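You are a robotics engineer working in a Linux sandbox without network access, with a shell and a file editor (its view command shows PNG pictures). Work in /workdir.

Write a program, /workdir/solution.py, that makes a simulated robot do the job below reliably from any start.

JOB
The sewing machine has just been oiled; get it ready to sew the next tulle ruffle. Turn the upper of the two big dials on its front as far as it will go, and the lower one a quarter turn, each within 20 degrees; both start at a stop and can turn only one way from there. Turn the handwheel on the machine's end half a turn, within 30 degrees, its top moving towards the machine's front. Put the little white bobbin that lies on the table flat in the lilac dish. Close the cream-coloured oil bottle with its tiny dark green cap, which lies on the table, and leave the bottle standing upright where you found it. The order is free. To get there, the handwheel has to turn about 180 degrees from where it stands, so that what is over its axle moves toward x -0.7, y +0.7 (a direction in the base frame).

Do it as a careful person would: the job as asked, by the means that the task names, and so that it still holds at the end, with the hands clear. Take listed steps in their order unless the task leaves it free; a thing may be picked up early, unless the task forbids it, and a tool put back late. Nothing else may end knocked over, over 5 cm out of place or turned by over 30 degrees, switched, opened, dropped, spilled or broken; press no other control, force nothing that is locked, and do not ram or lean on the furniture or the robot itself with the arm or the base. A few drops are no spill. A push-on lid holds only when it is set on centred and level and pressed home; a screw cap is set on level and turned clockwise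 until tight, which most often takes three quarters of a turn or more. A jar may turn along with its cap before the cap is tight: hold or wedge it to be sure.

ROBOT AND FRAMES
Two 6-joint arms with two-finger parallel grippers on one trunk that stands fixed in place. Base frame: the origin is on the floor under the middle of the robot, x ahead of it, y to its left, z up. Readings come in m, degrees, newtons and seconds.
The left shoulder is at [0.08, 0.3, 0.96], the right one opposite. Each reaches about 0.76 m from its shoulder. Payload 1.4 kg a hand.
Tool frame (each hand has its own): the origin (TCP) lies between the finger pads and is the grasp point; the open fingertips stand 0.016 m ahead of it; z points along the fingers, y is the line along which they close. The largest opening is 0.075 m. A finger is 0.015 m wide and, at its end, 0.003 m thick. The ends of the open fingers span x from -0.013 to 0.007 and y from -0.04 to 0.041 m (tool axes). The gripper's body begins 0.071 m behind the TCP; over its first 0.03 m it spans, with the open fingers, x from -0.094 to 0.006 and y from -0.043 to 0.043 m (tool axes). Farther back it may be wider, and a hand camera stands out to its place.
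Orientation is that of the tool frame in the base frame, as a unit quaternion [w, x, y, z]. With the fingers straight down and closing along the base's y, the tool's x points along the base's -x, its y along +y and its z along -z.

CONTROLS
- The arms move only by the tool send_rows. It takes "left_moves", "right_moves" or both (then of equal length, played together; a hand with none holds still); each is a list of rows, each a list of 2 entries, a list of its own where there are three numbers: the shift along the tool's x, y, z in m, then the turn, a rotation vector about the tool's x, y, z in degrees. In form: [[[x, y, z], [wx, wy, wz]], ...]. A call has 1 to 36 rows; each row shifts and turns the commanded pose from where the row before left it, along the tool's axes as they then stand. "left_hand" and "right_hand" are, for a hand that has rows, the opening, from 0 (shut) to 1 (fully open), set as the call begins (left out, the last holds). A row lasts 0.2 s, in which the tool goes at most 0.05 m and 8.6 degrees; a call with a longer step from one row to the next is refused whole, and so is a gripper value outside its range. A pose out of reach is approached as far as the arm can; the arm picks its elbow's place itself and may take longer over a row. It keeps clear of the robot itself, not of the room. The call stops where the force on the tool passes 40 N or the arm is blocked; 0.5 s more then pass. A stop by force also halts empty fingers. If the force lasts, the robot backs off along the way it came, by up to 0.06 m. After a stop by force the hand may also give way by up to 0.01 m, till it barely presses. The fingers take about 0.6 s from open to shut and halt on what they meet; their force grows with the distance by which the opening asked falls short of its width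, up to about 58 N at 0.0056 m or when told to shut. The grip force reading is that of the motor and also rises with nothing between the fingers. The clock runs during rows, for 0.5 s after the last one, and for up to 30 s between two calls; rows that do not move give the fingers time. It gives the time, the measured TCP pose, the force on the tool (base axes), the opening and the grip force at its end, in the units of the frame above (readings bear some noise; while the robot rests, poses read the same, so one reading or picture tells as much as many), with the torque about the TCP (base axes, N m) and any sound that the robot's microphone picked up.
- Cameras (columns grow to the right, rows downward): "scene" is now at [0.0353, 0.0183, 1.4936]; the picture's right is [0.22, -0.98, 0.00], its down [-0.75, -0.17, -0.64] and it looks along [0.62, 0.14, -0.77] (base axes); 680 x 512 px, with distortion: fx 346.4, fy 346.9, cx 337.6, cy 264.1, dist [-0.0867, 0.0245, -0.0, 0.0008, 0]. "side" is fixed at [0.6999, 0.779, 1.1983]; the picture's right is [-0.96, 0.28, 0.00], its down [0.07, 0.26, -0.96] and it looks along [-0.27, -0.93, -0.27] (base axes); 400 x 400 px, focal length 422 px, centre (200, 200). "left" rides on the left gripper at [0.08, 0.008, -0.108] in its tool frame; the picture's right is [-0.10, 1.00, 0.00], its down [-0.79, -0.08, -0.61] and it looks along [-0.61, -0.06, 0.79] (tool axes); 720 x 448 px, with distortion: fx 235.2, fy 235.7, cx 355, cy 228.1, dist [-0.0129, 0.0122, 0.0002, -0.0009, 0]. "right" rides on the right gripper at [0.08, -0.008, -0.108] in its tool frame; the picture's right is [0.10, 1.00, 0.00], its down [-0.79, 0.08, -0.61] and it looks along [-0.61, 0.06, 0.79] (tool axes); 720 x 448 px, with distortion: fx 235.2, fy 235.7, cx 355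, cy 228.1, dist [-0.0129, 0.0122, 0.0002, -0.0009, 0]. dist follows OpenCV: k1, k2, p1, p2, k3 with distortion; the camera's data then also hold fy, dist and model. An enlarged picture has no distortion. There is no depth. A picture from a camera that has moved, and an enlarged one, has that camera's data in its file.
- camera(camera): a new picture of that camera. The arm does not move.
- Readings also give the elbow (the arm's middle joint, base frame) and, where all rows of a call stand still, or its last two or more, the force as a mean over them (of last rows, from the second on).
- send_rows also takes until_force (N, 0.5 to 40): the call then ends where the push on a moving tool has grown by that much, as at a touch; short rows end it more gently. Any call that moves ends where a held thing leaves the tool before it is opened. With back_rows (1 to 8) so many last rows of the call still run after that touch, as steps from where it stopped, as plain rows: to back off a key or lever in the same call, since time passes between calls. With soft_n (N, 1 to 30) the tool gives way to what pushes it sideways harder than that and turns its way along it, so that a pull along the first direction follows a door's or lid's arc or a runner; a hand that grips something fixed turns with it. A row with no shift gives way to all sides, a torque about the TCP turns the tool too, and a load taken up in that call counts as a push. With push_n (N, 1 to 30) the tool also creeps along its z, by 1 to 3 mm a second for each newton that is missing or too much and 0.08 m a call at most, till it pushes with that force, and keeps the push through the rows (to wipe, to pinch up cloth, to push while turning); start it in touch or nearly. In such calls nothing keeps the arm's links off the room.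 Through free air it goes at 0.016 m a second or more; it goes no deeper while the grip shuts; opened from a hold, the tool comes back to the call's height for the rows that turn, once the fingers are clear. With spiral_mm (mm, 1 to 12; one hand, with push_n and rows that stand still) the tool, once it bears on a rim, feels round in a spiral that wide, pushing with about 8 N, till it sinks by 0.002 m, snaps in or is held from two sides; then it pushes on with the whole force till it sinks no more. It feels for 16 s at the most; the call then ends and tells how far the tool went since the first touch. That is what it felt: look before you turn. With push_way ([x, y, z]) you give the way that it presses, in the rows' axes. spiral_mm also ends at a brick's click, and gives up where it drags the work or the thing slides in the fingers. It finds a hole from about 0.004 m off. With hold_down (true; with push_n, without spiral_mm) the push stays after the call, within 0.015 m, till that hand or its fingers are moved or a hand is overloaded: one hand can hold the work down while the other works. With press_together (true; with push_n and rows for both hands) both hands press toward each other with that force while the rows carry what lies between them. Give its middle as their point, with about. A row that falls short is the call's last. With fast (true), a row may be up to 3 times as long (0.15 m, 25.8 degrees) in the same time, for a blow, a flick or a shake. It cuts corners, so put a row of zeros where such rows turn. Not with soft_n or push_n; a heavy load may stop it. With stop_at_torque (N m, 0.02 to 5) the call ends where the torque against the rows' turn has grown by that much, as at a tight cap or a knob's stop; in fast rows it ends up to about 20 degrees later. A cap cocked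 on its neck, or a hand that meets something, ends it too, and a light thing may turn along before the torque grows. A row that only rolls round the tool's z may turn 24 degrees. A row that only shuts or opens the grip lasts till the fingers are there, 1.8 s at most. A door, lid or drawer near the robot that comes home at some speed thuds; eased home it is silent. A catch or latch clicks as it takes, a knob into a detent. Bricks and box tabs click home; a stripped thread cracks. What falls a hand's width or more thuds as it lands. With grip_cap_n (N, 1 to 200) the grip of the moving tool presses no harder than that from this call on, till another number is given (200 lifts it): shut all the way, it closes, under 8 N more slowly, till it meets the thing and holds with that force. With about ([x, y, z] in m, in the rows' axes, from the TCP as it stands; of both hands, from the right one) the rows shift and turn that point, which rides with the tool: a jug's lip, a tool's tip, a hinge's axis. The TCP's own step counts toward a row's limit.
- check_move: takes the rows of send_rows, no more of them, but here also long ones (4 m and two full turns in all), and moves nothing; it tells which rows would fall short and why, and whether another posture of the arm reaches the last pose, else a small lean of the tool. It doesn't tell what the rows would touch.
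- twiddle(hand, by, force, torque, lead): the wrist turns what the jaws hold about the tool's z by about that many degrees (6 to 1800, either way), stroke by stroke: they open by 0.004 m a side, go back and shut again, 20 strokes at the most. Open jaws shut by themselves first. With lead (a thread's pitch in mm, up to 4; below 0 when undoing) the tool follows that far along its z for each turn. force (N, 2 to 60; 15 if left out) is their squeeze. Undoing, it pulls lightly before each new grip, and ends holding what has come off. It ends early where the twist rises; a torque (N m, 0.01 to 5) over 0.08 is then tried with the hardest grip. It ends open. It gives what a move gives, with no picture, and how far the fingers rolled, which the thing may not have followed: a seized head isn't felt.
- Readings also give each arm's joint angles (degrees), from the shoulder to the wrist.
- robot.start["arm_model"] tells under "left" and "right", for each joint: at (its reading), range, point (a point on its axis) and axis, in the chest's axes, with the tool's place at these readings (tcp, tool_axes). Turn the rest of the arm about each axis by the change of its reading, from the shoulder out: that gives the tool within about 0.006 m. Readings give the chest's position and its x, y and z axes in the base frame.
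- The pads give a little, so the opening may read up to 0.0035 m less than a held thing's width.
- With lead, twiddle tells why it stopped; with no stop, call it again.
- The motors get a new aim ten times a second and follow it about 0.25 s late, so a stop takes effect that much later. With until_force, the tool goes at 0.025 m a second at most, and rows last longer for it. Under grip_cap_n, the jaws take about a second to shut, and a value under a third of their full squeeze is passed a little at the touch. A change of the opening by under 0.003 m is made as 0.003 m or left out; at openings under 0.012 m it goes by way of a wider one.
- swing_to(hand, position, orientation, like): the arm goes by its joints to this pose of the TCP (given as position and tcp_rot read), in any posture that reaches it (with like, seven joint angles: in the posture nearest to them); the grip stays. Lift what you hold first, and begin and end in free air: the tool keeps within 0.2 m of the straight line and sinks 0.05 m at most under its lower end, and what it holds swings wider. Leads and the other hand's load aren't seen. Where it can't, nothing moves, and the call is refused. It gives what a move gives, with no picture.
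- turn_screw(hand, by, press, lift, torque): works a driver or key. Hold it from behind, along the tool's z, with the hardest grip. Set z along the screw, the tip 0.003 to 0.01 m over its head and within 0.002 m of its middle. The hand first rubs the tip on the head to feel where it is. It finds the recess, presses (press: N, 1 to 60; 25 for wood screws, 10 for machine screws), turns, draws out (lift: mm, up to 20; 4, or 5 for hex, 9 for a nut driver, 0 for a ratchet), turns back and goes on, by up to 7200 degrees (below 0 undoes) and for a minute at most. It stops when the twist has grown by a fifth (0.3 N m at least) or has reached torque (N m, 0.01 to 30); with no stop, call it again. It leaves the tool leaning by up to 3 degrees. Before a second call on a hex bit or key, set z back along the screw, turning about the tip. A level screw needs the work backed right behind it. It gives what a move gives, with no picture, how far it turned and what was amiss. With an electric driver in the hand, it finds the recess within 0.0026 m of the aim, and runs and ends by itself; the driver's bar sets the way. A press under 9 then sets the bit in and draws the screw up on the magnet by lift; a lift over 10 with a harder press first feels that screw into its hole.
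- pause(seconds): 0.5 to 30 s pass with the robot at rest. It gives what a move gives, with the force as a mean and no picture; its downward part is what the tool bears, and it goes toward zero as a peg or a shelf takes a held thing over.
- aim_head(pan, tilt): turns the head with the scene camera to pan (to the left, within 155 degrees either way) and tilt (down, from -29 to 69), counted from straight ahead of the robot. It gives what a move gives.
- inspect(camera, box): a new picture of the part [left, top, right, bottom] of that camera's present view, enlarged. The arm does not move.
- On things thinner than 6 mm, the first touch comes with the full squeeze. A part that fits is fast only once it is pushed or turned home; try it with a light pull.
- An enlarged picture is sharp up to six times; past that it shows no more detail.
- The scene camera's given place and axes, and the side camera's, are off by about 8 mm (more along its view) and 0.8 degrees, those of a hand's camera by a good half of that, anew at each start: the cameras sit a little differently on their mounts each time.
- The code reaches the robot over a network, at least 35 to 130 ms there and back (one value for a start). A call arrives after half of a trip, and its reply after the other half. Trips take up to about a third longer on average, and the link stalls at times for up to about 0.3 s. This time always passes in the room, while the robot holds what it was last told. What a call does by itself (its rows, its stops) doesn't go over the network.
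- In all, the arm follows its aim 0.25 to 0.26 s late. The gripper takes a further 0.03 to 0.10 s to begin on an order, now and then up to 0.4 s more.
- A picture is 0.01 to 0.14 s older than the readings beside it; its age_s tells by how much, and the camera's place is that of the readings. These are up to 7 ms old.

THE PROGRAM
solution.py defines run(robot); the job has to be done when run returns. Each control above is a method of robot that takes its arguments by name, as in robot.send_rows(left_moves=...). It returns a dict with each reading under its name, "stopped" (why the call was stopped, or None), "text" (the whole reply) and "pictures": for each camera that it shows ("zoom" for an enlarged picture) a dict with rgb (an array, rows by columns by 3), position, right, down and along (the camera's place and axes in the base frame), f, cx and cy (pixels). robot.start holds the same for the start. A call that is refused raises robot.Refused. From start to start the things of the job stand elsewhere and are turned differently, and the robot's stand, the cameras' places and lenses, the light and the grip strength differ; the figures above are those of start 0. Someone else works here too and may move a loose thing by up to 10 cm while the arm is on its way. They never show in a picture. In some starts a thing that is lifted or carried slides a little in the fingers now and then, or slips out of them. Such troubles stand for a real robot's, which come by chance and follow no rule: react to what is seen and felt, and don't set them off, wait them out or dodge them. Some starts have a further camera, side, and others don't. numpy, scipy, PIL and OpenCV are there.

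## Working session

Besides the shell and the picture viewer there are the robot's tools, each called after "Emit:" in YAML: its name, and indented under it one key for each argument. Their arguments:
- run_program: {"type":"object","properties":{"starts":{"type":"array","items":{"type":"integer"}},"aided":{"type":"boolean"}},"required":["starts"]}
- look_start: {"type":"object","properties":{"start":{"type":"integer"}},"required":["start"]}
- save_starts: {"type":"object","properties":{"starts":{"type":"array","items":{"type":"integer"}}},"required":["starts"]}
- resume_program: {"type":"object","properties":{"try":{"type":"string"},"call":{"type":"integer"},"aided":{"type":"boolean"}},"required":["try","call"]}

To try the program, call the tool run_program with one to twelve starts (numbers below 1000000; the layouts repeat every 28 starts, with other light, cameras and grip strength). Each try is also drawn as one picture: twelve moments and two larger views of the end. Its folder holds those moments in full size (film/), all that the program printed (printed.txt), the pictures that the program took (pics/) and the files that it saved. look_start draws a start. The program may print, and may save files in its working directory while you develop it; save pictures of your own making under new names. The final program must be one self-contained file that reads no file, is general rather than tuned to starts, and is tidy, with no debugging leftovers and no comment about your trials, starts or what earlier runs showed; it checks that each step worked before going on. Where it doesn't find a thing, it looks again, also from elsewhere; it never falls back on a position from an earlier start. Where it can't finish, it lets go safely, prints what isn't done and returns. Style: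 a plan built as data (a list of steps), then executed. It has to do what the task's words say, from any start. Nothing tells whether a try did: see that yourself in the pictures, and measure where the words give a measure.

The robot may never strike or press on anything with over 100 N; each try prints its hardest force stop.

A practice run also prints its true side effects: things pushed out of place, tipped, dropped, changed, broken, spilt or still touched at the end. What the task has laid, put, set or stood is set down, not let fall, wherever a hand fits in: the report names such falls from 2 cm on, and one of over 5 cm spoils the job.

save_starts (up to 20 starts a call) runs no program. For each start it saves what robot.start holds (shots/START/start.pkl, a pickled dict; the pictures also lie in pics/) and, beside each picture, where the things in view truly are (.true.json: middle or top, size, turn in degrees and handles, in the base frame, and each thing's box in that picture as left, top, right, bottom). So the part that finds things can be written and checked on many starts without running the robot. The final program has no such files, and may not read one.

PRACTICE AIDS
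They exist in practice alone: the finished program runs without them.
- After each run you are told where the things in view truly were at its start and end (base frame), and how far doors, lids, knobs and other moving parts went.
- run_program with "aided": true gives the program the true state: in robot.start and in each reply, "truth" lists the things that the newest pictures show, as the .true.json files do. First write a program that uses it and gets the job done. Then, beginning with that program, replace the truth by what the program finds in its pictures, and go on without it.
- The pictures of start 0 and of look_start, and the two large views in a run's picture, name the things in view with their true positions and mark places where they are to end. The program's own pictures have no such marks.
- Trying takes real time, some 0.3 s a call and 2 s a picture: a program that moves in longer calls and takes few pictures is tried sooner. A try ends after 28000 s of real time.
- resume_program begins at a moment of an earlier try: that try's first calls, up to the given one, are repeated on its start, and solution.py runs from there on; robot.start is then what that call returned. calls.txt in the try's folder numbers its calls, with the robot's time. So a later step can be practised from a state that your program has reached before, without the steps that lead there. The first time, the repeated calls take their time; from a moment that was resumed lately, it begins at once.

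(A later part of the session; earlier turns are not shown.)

View /workdir/pics/m.png

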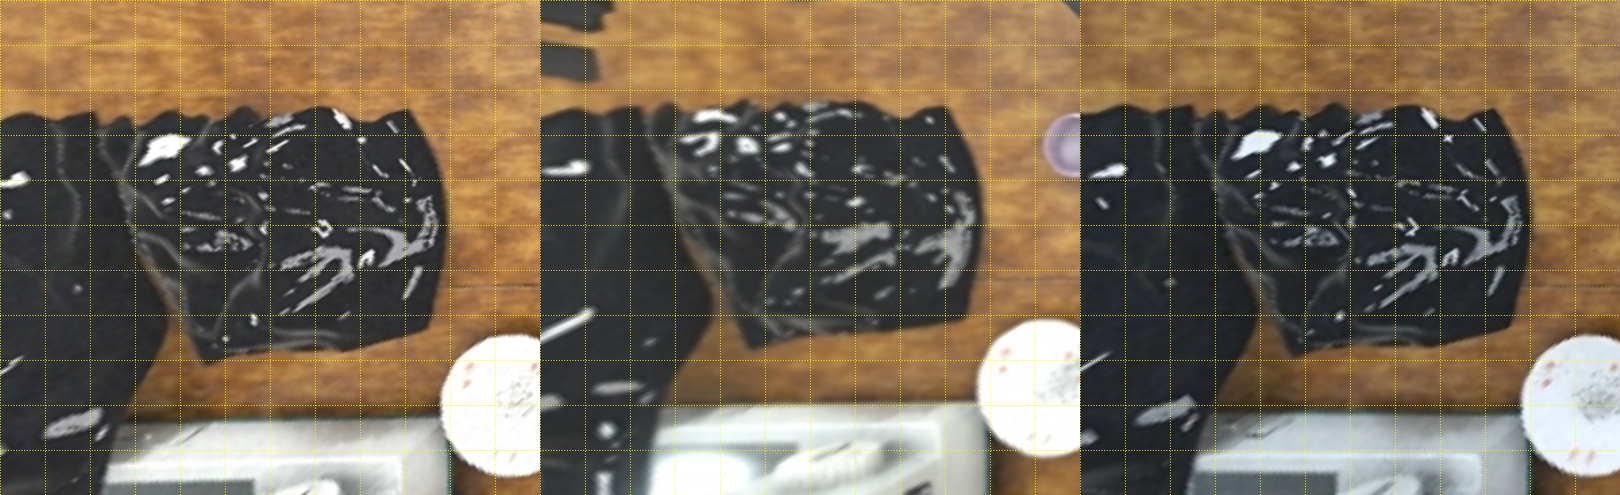

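```bash
cd /workdir; wc -l src/*; cat src/p1_base.py
```

```text
  394 src/p1_base.py
   80 src/p2_see.py
  140 src/p3_things.py
  181 src/p4_machine.py
  125 src/p5_room.py
   43 src/x_util.py
  963 total
"""Get a freshly oiled sewing machine ready: two dials, the handwheel, a bobbin and a bottle cap.

Lengths are in metres and angles in degrees. The head camera surveys the table, the hand
cameras are registered against that survey, and every step is measured again after it is done.
"""
import heapq
from dataclasses import dataclass, replace
from functools import cached_property

import cv2
import numpy as np
from scipy import ndimage
from scipy.optimize import least_squares
from scipy.spatial.transform import Rotation

UP = np.array([0.0, 0.0, 1.0])
TABLE = 0.75
FINGERTIP = np.array([0.0, 0.0, 0.016])
FULL_OPENING = 0.075


class Trouble(Exception):
    """A step did not go as planned; the message says what was seen or felt."""


# ---------------------------------------------------------------- geometry

def unit(v):
    v = np.asarray(v, float)
    return v / np.linalg.norm(v, axis=-1, keepdims=True)


def turn(axis, degrees):
    """Rotation matrices about one axis, for one angle or an array of them."""
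    degrees = np.asarray(degrees, float)
    vectors = degrees.reshape(-1, 1) * unit(axis)
    return Rotation.from_rotvec(vectors, degrees=True).as_matrix().reshape(degrees.shape + (3, 3))


def rotation_vector(matrix):
    flat = Rotation.from_matrix(matrix.reshape(-1, 3, 3)).as_rotvec(degrees=True)
    return flat.reshape(matrix.shape[:-1])


def rotation_matrix(vector):
    return Rotation.from_rotvec(vector, degrees=True).as_matrix()


def apply(matrices, vectors):
    return np.einsum('...ij,...j->...i', matrices, vectors)


def pointing(heading, dip, roll=0.0):
    """Tool axes for fingers that point along a heading, dipped below level, camera underneath."""
    level = np.array([[0.0, 0.0, 1.0], [0.0, 1.0, 0.0], [-1.0, 0.0, 0.0]])
    return turn(UP, heading) @ turn([0, 1, 0], dip) @ turn([1, 0, 0], roll) @ level


def ring(radius, count=24, first=0.0, last=360.0):
    angles = np.radians(np.linspace(first, last, count, endpoint=False))
    return radius * np.stack([np.cos(angles), np.sin(angles), np.zeros(count)], -1)


def grid(*axes):
    return np.stack(np.meshgrid(*axes, indexing='ij'), -1).reshape(-1, len(axes))


def wrap(degrees):
    return (degrees + 180.0) % 360.0 - 180.0


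def minimise(misses, x, slack=1.0, step=0.03):
    """Least squares from x on that gives little weight to misses beyond the slack."""
    def slopes(x):
        return np.transpose([misses(x + nudge) - misses(x - nudge) for nudge in step * np.eye(len(x))]) / (2 * step)

    return least_squares(misses, x, slopes, loss='cauchy', f_scale=slack, max_nfev=40).x


# ---------------------------------------------------------------- pictures

def blur(image, sigma):
    return cv2.GaussianBlur(np.asarray(image, np.float32), (0, 0), sigma)


@dataclass
class View:
    """A picture with its camera; the columns of axes are right, down and along."""
    rgb: np.ndarray
    position: np.ndarray
    axes: np.ndarray
    focal: np.ndarray
    centre: np.ndarray
    distortion: np.ndarray

    @classmethod
    def of(cls, picture):
        axes = np.array([picture[name] for name in ('right', 'down', 'along')], float).T
        return cls(np.asarray(picture['rgb']), np.array(picture['position'], float),
                   Rotation.from_matrix(axes).as_matrix(),
                   np.array([picture['f'], picture.get('fy', picture['f'])], float),
                   np.array([picture['cx'], picture['cy']], float),
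                   np.array(picture.get('dist', np.zeros(5)), float))

    @property
    def size(self):
        return np.array(self.rgb.shape[1::-1])

    @cached_property
    def smooth(self):
        return blur(self.rgb, 0.7)

    @cached_property
    def tones(self):
        """Coolness, pinkness and lightness of each pixel, as logarithms relative to the table's wood."""
        pixels = self.smooth[::3, ::3].reshape(-1, 3) + 4
        red, green, blue = pixels.T
        wood = pixels[(red > 1.2 * green) & (green > 1.2 * blue) & (red > 40)]
        if len(wood) < 300:
            wood = np.percentile(pixels, 90, axis=0, keepdims=True) * [0.68, 0.5, 0.325]
        relative = np.log((self.smooth + 4) / np.median(wood, 0))
        return (relative @ [[-1, 1, 0], [0, -2, 1], [1, 1, 0]]).astype(np.float32)

    def _bend(self, xy):
        k1, k2, p1, p2, k3 = self.distortion
        x, y = xy[..., 0], xy[..., 1]
        r2 = np.minimum(x * x + y * y, 4.0)
        radial = k1 * r2 + k2 * r2 ** 2 + k3 * r2 ** 3
        return np.stack([x * radial + 2 * p1 * x * y + p2 * (r2 + 2 * x * x),
                         y * radial + p1 * (r2 + 2 * y * y) + 2 * p2 * x * y], -1)

    def project(self, points):
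        local = (np.asarray(points) - self.position) @ self.axes
        xy = local[..., :2] / np.maximum(local[..., 2:], 1e-3)
        if self.distortion.any():
            xy = xy + self._bend(xy)
        return self.centre + self.focal * xy

    def rays(self, pixels):
        seen = xy = (np.asarray(pixels, float) - self.centre) / self.focal
        for _ in range(8):
            xy = seen - self._bend(xy)
        return unit(np.concatenate([xy, np.ones_like(xy[..., :1])], -1) @ self.axes.T)

    def at_height(self, pixels, height):
        rays = self.rays(pixels)
        return self.position + rays * (height - self.position[2]) / rays[..., 2:]

    def shows(self, points, margin=0):
        pixels = self.project(points)
        return np.all((pixels >= margin) & (pixels <= self.size - 1 - margin), -1)

    def pixel_size(self, point):
        return (point - self.position) @ self.axes[:, 2] / self.focal[0]

    def sample(self, image, points, outside=0.0):
        """Values of an image of this view where the points appear."""
        pixels = self.project(points)
        flat = pixels.reshape(-1, 2).T[::-1]
        planes = image[..., None] if image.ndim == 2 else image
        values = [ndimage.map_coordinates(planes[..., k], flat, np.float32, order=1, cval=outside)
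                  for k in range(planes.shape[2])]
        return np.stack(values, -1).reshape(pixels.shape[:-1] + image.shape[2:])

    def moved(self, shift, rotation):
        return replace(self, position=self.position + shift, axes=rotation @ self.axes)

    def box_around(self, point, span):
        half = max(span / 2 / self.pixel_size(point), 12)
        middle = np.clip(self.project(point), 8, self.size - 8)
        corners = np.clip([middle - half, middle + half], 0, self.size)
        return [int(v) for v in corners.ravel()]


# ---------------------------------------------------------------- arms

class Arm:
    """One arm, moved in joint space.

    The motors' readings differ from the true joint angles by an offset that the cameras measure.
    Poses given to and taken from this class are true ones.
    """
    JOINTS = [0, 1, 3, 4, 5, 6]
    PLAY = np.array([0.15, 0.5, 0.3, 0.15, 0.2, 0.15])
    STIFFNESS = np.array([1.4, 1.4, 1.4, 0.175, 0.175, 0.175])
    MOBILITY = np.array([1.0, 0.5, 1.0, 1.5, 1.0, 0.3])

    def __init__(self, robot, side):
        self.robot, self.side, self.reading = robot, side, robot.start
        model = robot.start['arm_model'][side]
        chest = np.array(robot.start['chest position'])
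        self.zero = np.array(model['at'])[self.JOINTS]
        self.limits = np.array(model['range'])[self.JOINTS]
        self.pivots = np.array(model['point'])[self.JOINTS] + chest
        self.spindles = unit(np.array(model['axis'])[self.JOINTS])
        self.tcp = np.array(model['tcp']) + chest
        self.tool = Rotation.from_matrix(np.array(model['tool_axes']).T).as_matrix()
        self.offset = np.zeros(6)
        self.aim = self.motors
        point, axes = self.forward(self.aim)
        camera = View.of(robot.start['pictures'][side])
        self.mount = replace(camera, position=(camera.position - point) @ axes, axes=axes.T @ camera.axes)
        self.mount_error = np.zeros(3)

    def chain(self, joints):
        """Tool point, tool axes, joint pivots and joint spindles for any array of joint angles."""
        joints = np.asarray(joints, float)
        axes, shift = np.eye(3), np.zeros(joints.shape[:-1] + (3,))
        pivots, spindles = [], []
        for k in range(6):
            pivots.append(apply(axes, self.pivots[k]) + shift)
            spindles.append(np.broadcast_to(apply(axes, self.spindles[k]), shift.shape))
            axes = axes @ turn(self.spindles[k], joints[..., k] - self.zero[k])
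            shift = pivots[k] - apply(axes, self.pivots[k])
        return apply(axes, self.tcp) + shift, axes @ self.tool, np.stack(pivots, -2), np.stack(spindles, -2)

    def forward(self, joints):
        return self.chain(joints)[:2]

    def linearise(self, joints, point, axes):
        """The Jacobian (per degree) and the remaining shift and turn (radians) to a pose."""
        at, facing, pivots, spindles = self.chain(joints)
        columns = np.concatenate([np.cross(spindles, at[..., None, :] - pivots), spindles], -1)
        twist = np.radians(rotation_vector(axes @ np.swapaxes(facing, -1, -2)))
        return np.radians(np.swapaxes(columns, -1, -2)), np.concatenate([point - at, twist], -1)

    def inverse(self, point, axes, seed=None):
        """Joint angles for any array of poses, and whether each is reached with room to spare."""
        shape = np.broadcast_shapes(np.shape(point)[:-1], np.shape(axes)[:-2])
        joints = np.broadcast_to([0, 25, 100, 0, 90, 0] if seed is None else seed, shape + (6,))
        scale = np.array([1, 1, 1, 0.2, 0.2, 0.2])
        for _ in range(25):
            jacobian, error = self.linearise(joints, point, axes)
            jacobian, error = jacobian * scale[:, None], error * scale
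            miss = np.linalg.norm(error, axis=-1)
            if miss.max() < 2e-5:
                break
            across = np.swapaxes(jacobian, -1, -2)
            step = np.linalg.solve(across @ jacobian + 2e-8 * np.eye(6), across @ error[..., None])[..., 0]
            step /= np.maximum(1, np.abs(step).max(-1, keepdims=True) / 25)
            joints = np.clip(joints + step, self.limits[:, 0], self.limits[:, 1])
        return joints, (miss < 5e-4) & self.allowed(joints)

    def allowed(self, joints):
        """Whether postures keep off the joint limits and the stretched elbow and folded wrist."""
        low = np.maximum(self.limits[:, 0] + 3, [-180, -180, 30, -180, 14, -180])
        high = np.minimum(self.limits[:, 1] - 3, [180, 180, 165, 180, 166, 180])
        motors = joints - self.offset
        return np.all((motors >= low) & (motors <= high), -1)

    def read(self, name):
        return np.array(self.reading[f'{self.side}_{name}'])

    @property
    def motors(self):
        """The motors' angles, refined with the finer reading of the tool's pose."""
        joints = self.read('joint angles')[self.JOINTS]
        axes = Rotation.from_quat(np.roll(self.read('tcp_rot'), -1)).as_matrix()
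        jacobian, error = self.linearise(joints, self.read('position'), axes)
        weight = 1 / np.array([5e-5, 5e-5, 5e-5, 1e-3, 1e-3, 1e-3])
        system = np.vstack([jacobian * weight[:, None], np.eye(6) / 0.03])
        return joints + np.linalg.lstsq(system, np.r_[error * weight, np.zeros(6)], rcond=None)[0]

    @property
    def joints(self):
        return self.motors + self.offset

    @property
    def point(self):
        return self.forward(self.joints)[0]

    @property
    def axes(self):
        return self.forward(self.joints)[1]

    @property
    def width(self):
        return float(self.read('gripper_width'))

    def anchor(self):
        """Set the commanded pose to where the tool is, so that it is known exactly."""
        self.aim = self.motors
        point, axes = self.forward(self.aim)
        self.reading = self.robot.swing_to(
            hand=self.side, position=point.tolist(), like=self.read('joint angles').tolist(),
            orientation=np.roll(Rotation.from_matrix(axes).as_quat(), 1).tolist())

    def command(self, aims, opening=None, **options):
        """Send one row for each set of motor angles."""
        for first in range(0, len(aims), 36):
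            points, axes = self.forward(np.vstack([self.aim, aims[first:first + 36]]))
            back = np.swapaxes(axes[:-1], -1, -2)
            rows = np.stack([apply(back, np.diff(points, axis=0)), rotation_vector(back @ axes[1:])], 1)
            options[f'{self.side}_moves'] = rows.tolist()
            if opening is not None:
                options[f'{self.side}_hand'] = float(np.clip(opening / FULL_OPENING, 0, 1))
            self.reading = self.robot.send_rows(**options)
            self.aim = np.array(aims[first:first + 36][-1])
            if self.reading['stopped']:
                reason = self.reading['stopped']
                self.anchor()
                raise Trouble(f'the {self.side} arm was stopped ({reason})')

    def steer(self, aims, speed=0.2, **options):
        """Run through a list of motor angles at an even pace that eases in and out."""
        aims = np.vstack([self.aim, aims])
        dense = np.concatenate([np.linspace(a, b, 8, endpoint=False) for a, b in zip(aims, aims[1:])] + [aims[-1:]])
        points, axes = self.forward(dense)
        twist = np.linalg.norm(rotation_vector(np.swapaxes(axes[:-1], -1, -2) @ axes[1:]), axis=-1)
        effort = np.max([np.linalg.norm(np.diff(points, axis=0), axis=-1), twist * 0.0055,
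                         np.abs(np.diff(dense, axis=0)).max(-1) * 0.004], 0)
        rows = np.r_[0, np.cumsum(effort + 1e-9)] / (0.2 * speed)
        pace = np.r_[0.5, np.ones(max(int(np.ceil(rows[-1] - 1)), 0)), 0.4, 0.1]
        marks = np.cumsum(pace) / pace.sum() * rows[-1]
        self.command(np.stack([np.interp(marks, rows, column) for column in dense.T], -1), **options)

    def follow(self, path, speed=0.2, **options):
        """Follow true joint angles, leading each motor by the play in its joint."""
        path = np.atleast_2d(path) - self.offset
        steps = np.diff(np.vstack([self.motors, path]), axis=0)
        lead, aims = self.aim - self.motors, []
        for target, step in zip(path, steps):
            lead = np.clip(lead + 4 * step, -self.PLAY, self.PLAY)
            aims.append(target + lead)
        self.steer(aims, speed, **options)

    def line(self, point, axes=None):
        """Joint angles along the straight line from the present pose to another."""
        start, facing = self.forward(self.joints)
        twist = rotation_vector((facing if axes is None else axes) @ facing.T)
        count = int(max(np.linalg.norm(point - start) / 0.01, np.linalg.norm(twist) / 5)) + 1
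        share = np.arange(1, count + 1)[:, None] / count
        path, reached = self.inverse(start + share * (point - start), rotation_matrix(share * twist) @ facing, self.joints)
        if not reached[-1]:
            raise Trouble(f'the {self.side} arm cannot reach {np.round(point, 3)}')
        return path

    def slide(self, point, axes=None, speed=0.08, **options):
        self.follow(self.line(point, axes), speed, **options)

    def settle(self, point, tolerance=0.001, tries=8):
        """Creep onto a point, favouring the joints that have the least play to take up."""
        tolerance = np.broadcast_to(tolerance, 3)
        play = self.PLAY.copy()
        for _ in range(tries):
            jacobian, error = self.linearise(self.joints, point, self.axes)
            if np.linalg.norm(error[:3] / tolerance) < 1:
                break
            before, mobility = self.motors, self.MOBILITY
            for _ in range(3):
                step = mobility * (np.linalg.pinv(jacobian[:3] * mobility) @ error[:3])
                slack = np.maximum(play - np.sign(step) * (self.aim - before), 0)
                mobility = self.MOBILITY / (1 + slack / 0.4)
            push = step + np.sign(step) * np.minimum(slack, 5 * np.abs(step))
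            self.command([self.aim + push / 2, self.aim + push, self.aim + push])
        return point - self.point

    def bearing(self, joints, force, tip):
        """Motor angles at which a point of the tool, held in this posture, pushes with a force."""
        point, axes, pivots, spindles = self.chain(joints)
        torques = np.cross(spindles, point + axes @ tip - pivots) @ force
        return joints - self.offset + torques / self.STIFFNESS

    def grip(self, opening, force=None):
        """Set the opening and wait for the fingers."""
        options = {} if force is None else {'grip_cap_n': force}
        self.command([self.aim] * 5, opening, **options)

    def expected_view(self, joints=None):
        point, axes = self.forward(self.joints if joints is None else joints)
        return replace(self.mount, position=point + axes @ (self.mount.position + self.mount_error),
                       axes=axes @ self.mount.axes)

    def look(self, point=None, span=None):
        """A picture from the hand, enlarged around a point if one is given, with its true camera."""
        if point is None:
            picture = self.robot.camera(camera=self.side)['pictures'][self.side]
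        else:
            box = self.expected_view().box_around(point, span)
            picture = self.robot.inspect(camera=self.side, box=box)['pictures']['zoom']
        view = View.of(picture)
        (read_point, read_axes), (point, axes) = self.forward(self.motors), self.forward(self.joints)
        place = (view.position - read_point) @ read_axes + self.mount_error
        return replace(view, position=point + axes @ place, axes=axes @ read_axes.T @ view.axes)

    def calibrate(self, view, fitted):
        """Correct the joint offsets, given a hand view and where its camera has proved to be."""
        rotation = fitted.axes @ view.axes.T
        point, axes = fitted.position + rotation @ (self.point - view.position), rotation @ self.axes
        weight, before = np.repeat([1 / 0.0005, 1 / np.radians(0.3)], 3), self.offset
        for _ in range(3):
            jacobian, error = self.linearise(self.joints, point, axes)
            system = np.vstack([jacobian * weight[:, None], np.eye(6) / 2])
            self.offset = self.offset + np.linalg.lstsq(system, np.r_[error * weight, (before - self.offset) / 2], rcond=None)[0]
```

```bash
cd /workdir; cat src/p2_see.py src/p3_things.py
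```

```text
# ---------------------------------------------------------------- calibration

def fingertip_error(view, point, axes, width):
    """How far the hand camera sits from its given place, from the outlines of the open fingers."""
    corner, pitch = np.array([0.006, 0.0, 0.016]), 1e-4
    camera = (view.position - point) @ axes
    sight = unit((corner - camera) * [1, 0, 1])
    upward = np.array([sight[2], 0, -sight[0]])
    across, along = np.arange(-0.012, 0.012, pitch), np.arange(0.01, -0.014, -pitch)
    found = []
    for sign in (-1, 1):
        outward = np.array([0, sign, 0])
        patch = corner + (width / 2 + across[None, :, None]) * outward + along[:, None, None] * upward
        grey = view.sample(view.rgb.mean(2), point + patch @ axes.T, 255)
        finger, backdrop = np.percentile(grey[-40:], 15), np.percentile(grey[:40], 30)
        labels, count = ndimage.label(grey < (finger + backdrop) / 2)
        if backdrop < 1.5 * finger or not count:
            return None
        outline = labels == np.bincount(labels.ravel())[1:].argmax() + 1
        top = outline.any(1).argmax()
        if not 0 < top < len(along) - 20:
            return None
        inner = outline[top + 10:top + 20].argmax(1).mean()
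        found.append(corner + (width / 2 + across[0] + inner * pitch) * outward + along[top] * upward)
    span = found[1] - found[0]
    error = corner - camera - (np.mean(found, 0) - camera) * width / np.linalg.norm(span)
    return error if abs(span @ upward) < 0.003 and np.linalg.norm(error) < 0.015 else None


def wood_grain(view, points):
    """The table's grain as seen from above, with even contrast, and where it is visible."""
    colour = view.sample(view.rgb, points) + 4
    red, green, blue = np.moveaxis(blur(colour, 1), -1, 0)
    wood = ndimage.binary_erosion((red > 1.3 * blue) & (red > 1.1 * green) & (red > 25), iterations=2)
    level = np.log(colour[..., 0] + colour[..., 1])

    def mean(image, sigma):
        return blur(image * wood, sigma) / (blur(wood, sigma) + 1e-3)

    detail = mean(level, 1) - mean(level, 5)
    return (wood * detail / np.sqrt(mean(detail ** 2, 8) + 1e-5)).astype(np.float32), wood


def register(view, reference):
    """Correct a hand view's camera so that it sees the table's grain where the reference does."""
    xs, ys, half = np.arange(0.08, 0.85, 0.0015), np.arange(-0.3, 0.5, 0.0015), 18
    points = grid(xs, ys, [TABLE]).reshape(len(xs), len(ys), 3)
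    known, known_wood = wood_grain(reference, points)
    fitted = view
    for reach, slack in ((32, 6.0), (8, 1.5), (4, 1.0)):
        seen, seen_wood = wood_grain(fitted, points)
        padded = np.pad(known, reach)
        pixels, places = [], []
        for i, j in grid(np.arange(half, len(xs) - half, 14), np.arange(half, len(ys) - half, 14)):
            patch = np.s_[i - half:i + half + 1, j - half:j + half + 1]
            if seen_wood[patch].mean() < 0.6 or known_wood[patch].mean() < 0.3:
                continue
            around = padded[i - half:i + half + 2 * reach + 1, j - half:j + half + 2 * reach + 1]
            match = cv2.matchTemplate(around, seen[patch], cv2.TM_CCORR_NORMED)
            a, b = np.unravel_index(match.argmax(), match.shape)
            if match[a, b] > 0.5 and 0 < min(a, b) and max(a, b) < 2 * reach:
                lines = np.array([match[a - 1:a + 2, b], match[a, b - 1:b + 2]])
                peak = [a, b] + (lines[:, 2] - lines[:, 0]) / (2 * lines @ [-1, 2, -1] + 1e-9)
                pixels.append(fitted.project(points[i, j]))
                places.append(points[i, j] + np.r_[peak - reach, 0] * 0.0015)
        if len(places) < 12:
            return None

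        def misses(x):
            moved = view.moved(x[:3] / 1000, rotation_matrix(x[3:]))
            return 1000 * (moved.at_height(pixels, TABLE) - places)[:, :2]

        x = np.r_[1000 * (fitted.position - view.position), rotation_vector(fitted.axes @ view.axes.T)]
        for scale in (3 * slack, slack):
            x = minimise(lambda x: np.r_[misses(x).ravel(), x[:3] / 15, x[3:] / 4], x, scale)
        fitted = view.moved(x[:3] / 1000, rotation_matrix(x[3:]))
    agreeing = np.linalg.norm(misses(x), axis=1) < 1.5
    return fitted if agreeing.sum() >= 15 and agreeing.mean() > 0.6 else None


# ---------------------------------------------------------------- round things

@dataclass(frozen=True)
class Colour:
    """Ranges of coolness, pinkness and lightness, as logarithms relative to the table's wood."""
    coolness: tuple
    pinkness: tuple
    lightness: tuple

    def likeness(self, view):
        low, high = np.array([self.coolness, self.pinkness, self.lightness], np.float32).T
        depth = np.minimum(view.tones - low, high - view.tones) / np.float32([0.16, 0.1, 0.25])
        return np.clip(depth.min(-1) + 0.5, 0, 1)


WOOD = Colour((-0.6, 0.35), (-0.2, 0.3), (-1.2, 0.8))
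WHITE = Colour((0.5, 1.1), (-0.08, 0.26), (0.1, 2.0))
GREY = Colour((0.5, 1.1), (-0.08, 0.26), (-0.5, 0.6))
LILAC = Colour((0.5, 1.2), (0.21, 0.7), (-0.5, 0.9))
CREAM = Colour((0.25, 0.68), (-0.25, 0.1), (0.15, 2.0))
GREEN = Colour((0.35, 1.5), (-1.0, -0.04), (-2.8, 0.1))
DARK = Colour((-3.0, 3.0), (-3.0, 3.0), (-5.0, 0.1))
BLACK = Colour((0.4, 1.3), (-0.1, 0.4), (-3.0, -0.3))


@dataclass(frozen=True)
class Shape:
    """A round thing: its colours, its radius at some heights, and rings that show a telltale colour."""
    name: str
    colours: tuple
    profile: tuple
    telltales: tuple

    @cached_property
    def edge(self):
        """Its outline as a loop, in axes towards the viewer, sideways and along the thing."""
        radii, heights = np.array(self.profile).T
        step = radii.max() / 4
        levels = np.arange(heights[0] + step / 2, heights[-1], step)
        side = np.stack([0 * levels, np.interp(levels, heights, radii), levels], -1)
        return np.vstack([ring(radii[0], 12, -82.5, 97.5) + heights[0] * UP, side,
                          ring(radii[-1], 12, 97.5, 277.5) + heights[-1] * UP, side[::-1] * [1, -1, 1]])

    @property
    def radius(self):
        return max(radius for radius, _ in self.profile)

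    @property
    def middle(self):
        return (self.profile[0][1] + self.profile[-1][1]) / 2

    def outline(self, foot, axis, eye):
        """Points and outward normals of the outline, for any array of places."""
        sight = unit(eye - foot - self.middle * axis)
        side = unit(np.cross(axis, sight))
        near = np.cross(side, axis) * np.sign(np.sum(sight * axis, -1, keepdims=True))
        points = foot[..., None, :] + self.edge @ np.stack(np.broadcast_arrays(near, side, axis), -2)
        tangents = np.roll(points, -1, -2) - np.roll(points, 1, -2)
        return points, unit(np.cross(tangents, sight[..., None, :]))


BOBBIN = Shape('bobbin', (WHITE,), ((0.0101, 0.0), (0.0101, 0.0118)), ((DARK, 0.0005, 0.0118), (WHITE, 0.007, 0.0118)))
DISH = Shape('dish', (LILAC,), ((0.034, 0.021), (0.034, 0.021)), ((LILAC, 0.028, 0.021),))
SAUCER = Shape('saucer', (WHITE,), ((0.073, 0.027), (0.073, 0.027)), ((WHITE, 0.05, 0.027),))
BOTTLE = Shape('oil bottle', (CREAM, WHITE, GREEN), ((0.0215, 0.0), (0.0215, 0.102)),
               ((CREAM, 0.012, 0.108), (GREEN, 0.02, 0.018)))
CAP = Shape('cap', (GREEN,), ((0.007, 0.0), (0.0044, 0.015)), ((GREEN, 0.002, 0.011),))


def contrast(view, shape, feet, axis=UP, ground=WOOD):
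    """How well a shape stands out from the ground at each of some places, from 0 to 1."""
    like = np.max([colour.likeness(view) for colour in shape.colours], 0)
    around = ground.likeness(view)
    apart = np.maximum(around, 0.4 * (1 - like))
    points, normals = shape.outline(feet, axis, view.position)
    gaps = np.maximum(np.array([0.12, 0.35]) * shape.radius, view.pixel_size(feet.reshape(-1, 3).mean(0)))
    return np.mean([view.sample(like * (1 - around / 2), points - gap * normals)
                    * view.sample(apart, points + gap * normals, 0.4) for gap in gaps], (0, -1))


def search(view, shape, near, reach, height=TABLE, ground=WOOD):
    """The likeliest place of an upright shape's foot within reach of a point, and its score."""
    stride = max(int(0.1 * shape.radius / view.pixel_size(near)), 1)
    level = shape.telltales[0][2]
    pixels = grid(*(np.arange(0, size, stride) for size in view.size))
    feet = view.at_height(pixels, height + level) - level * UP
    feet = feet[(np.linalg.norm((feet - near)[:, :2], axis=1) < reach) & (view.rays(pixels)[:, 2] < 0)]
    scores = np.ones(len(feet))
    for colour, radius, level in shape.telltales:
        seen = view.sample(colour.likeness(view), feet[:, None] + ring(radius, 8) + level * UP).mean(1)
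        scores *= np.minimum(seen / (0.2 if shape.radius > radius > 0.9 * shape.radius else 0.8), 1)
        feet, scores = feet[scores > 0.3], scores[scores > 0.3]
    if not len(feet):
        return None, 0.0
    scores *= np.concatenate([contrast(view, shape, part, ground=ground)
                              for part in np.array_split(feet, len(feet) // 4000 + 1)])
    return feet[scores.argmax()], scores.max()


def strongest_edges(view, points, normals, reach):
    """Pixels of the sharpest change of colour across an outline, and how sharp it is."""
    steps = np.linspace(-reach, reach, 25)
    colours = view.sample(view.smooth, points[:, None] + steps[:, None] * normals[:, None], np.nan)
    slopes = np.nan_to_num(np.linalg.norm(colours[:, 2:] - colours[:, :-2], axis=-1))
    peaks = np.maximum(slopes - 0.7 * slopes.max(1, keepdims=True), 0)
    peaks *= np.abs(np.arange(23) - slopes.argmax(1)[:, None]) <= 3
    shifts = peaks @ steps[1:-1] / (peaks.sum(1) + 1e-9)
    return view.project(points + shifts[:, None] * normals), slopes.max(1)


def trace(views, shape, foot, axis=UP, freedom=(10, 10, 0, 0), hidden=None):
    """Fit a shape to the edges in some views; freedom is in mm along x, y and z and degrees of tilt.

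    Returns the foot, the axis and the share of the outline that lies on an edge.
    """
    scale = np.array(freedom, float)[[0, 1, 2, 3, 3, 3]]

    def pose(x):
        return foot + x[:3] * scale[:3] / 1000, rotation_matrix(x[3:] * scale[3:]) @ axis

    def misses(x):
        return np.concatenate([np.sum((view.project(shape.outline(*pose(x), view.position)[0][seen]) - pixels) * ways, -1)
                               for view, seen, pixels, ways in matches])

    x = np.zeros(6)
    for reach in np.array([0.3, 0.15, 0.08]) * shape.radius:
        matches = []
        for view in views:
            points, normals = shape.outline(*pose(x), view.position)
            pixel = view.pixel_size(points.mean(0))
            pixels, sharpness = strongest_edges(view, points, normals, max(reach, 2 * pixel))
            seen = view.shows(points, 3) & (sharpness > 0.15 * np.percentile(sharpness, 80))
            if hidden:
                seen &= ~hidden(view, points)
            ways = unit(view.project(points + 1e-4 * normals) - view.project(points)) * pixel / max(reach / 3, pixel)
            matches.append((view, seen, pixels[seen], ways[seen]))
        x = minimise(lambda x: np.r_[misses(x), x / 2], x, step=0.003)
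    return (*pose(x), np.sum(np.abs(misses(x)) < 1.5) / (len(views) * len(shape.edge)))
```

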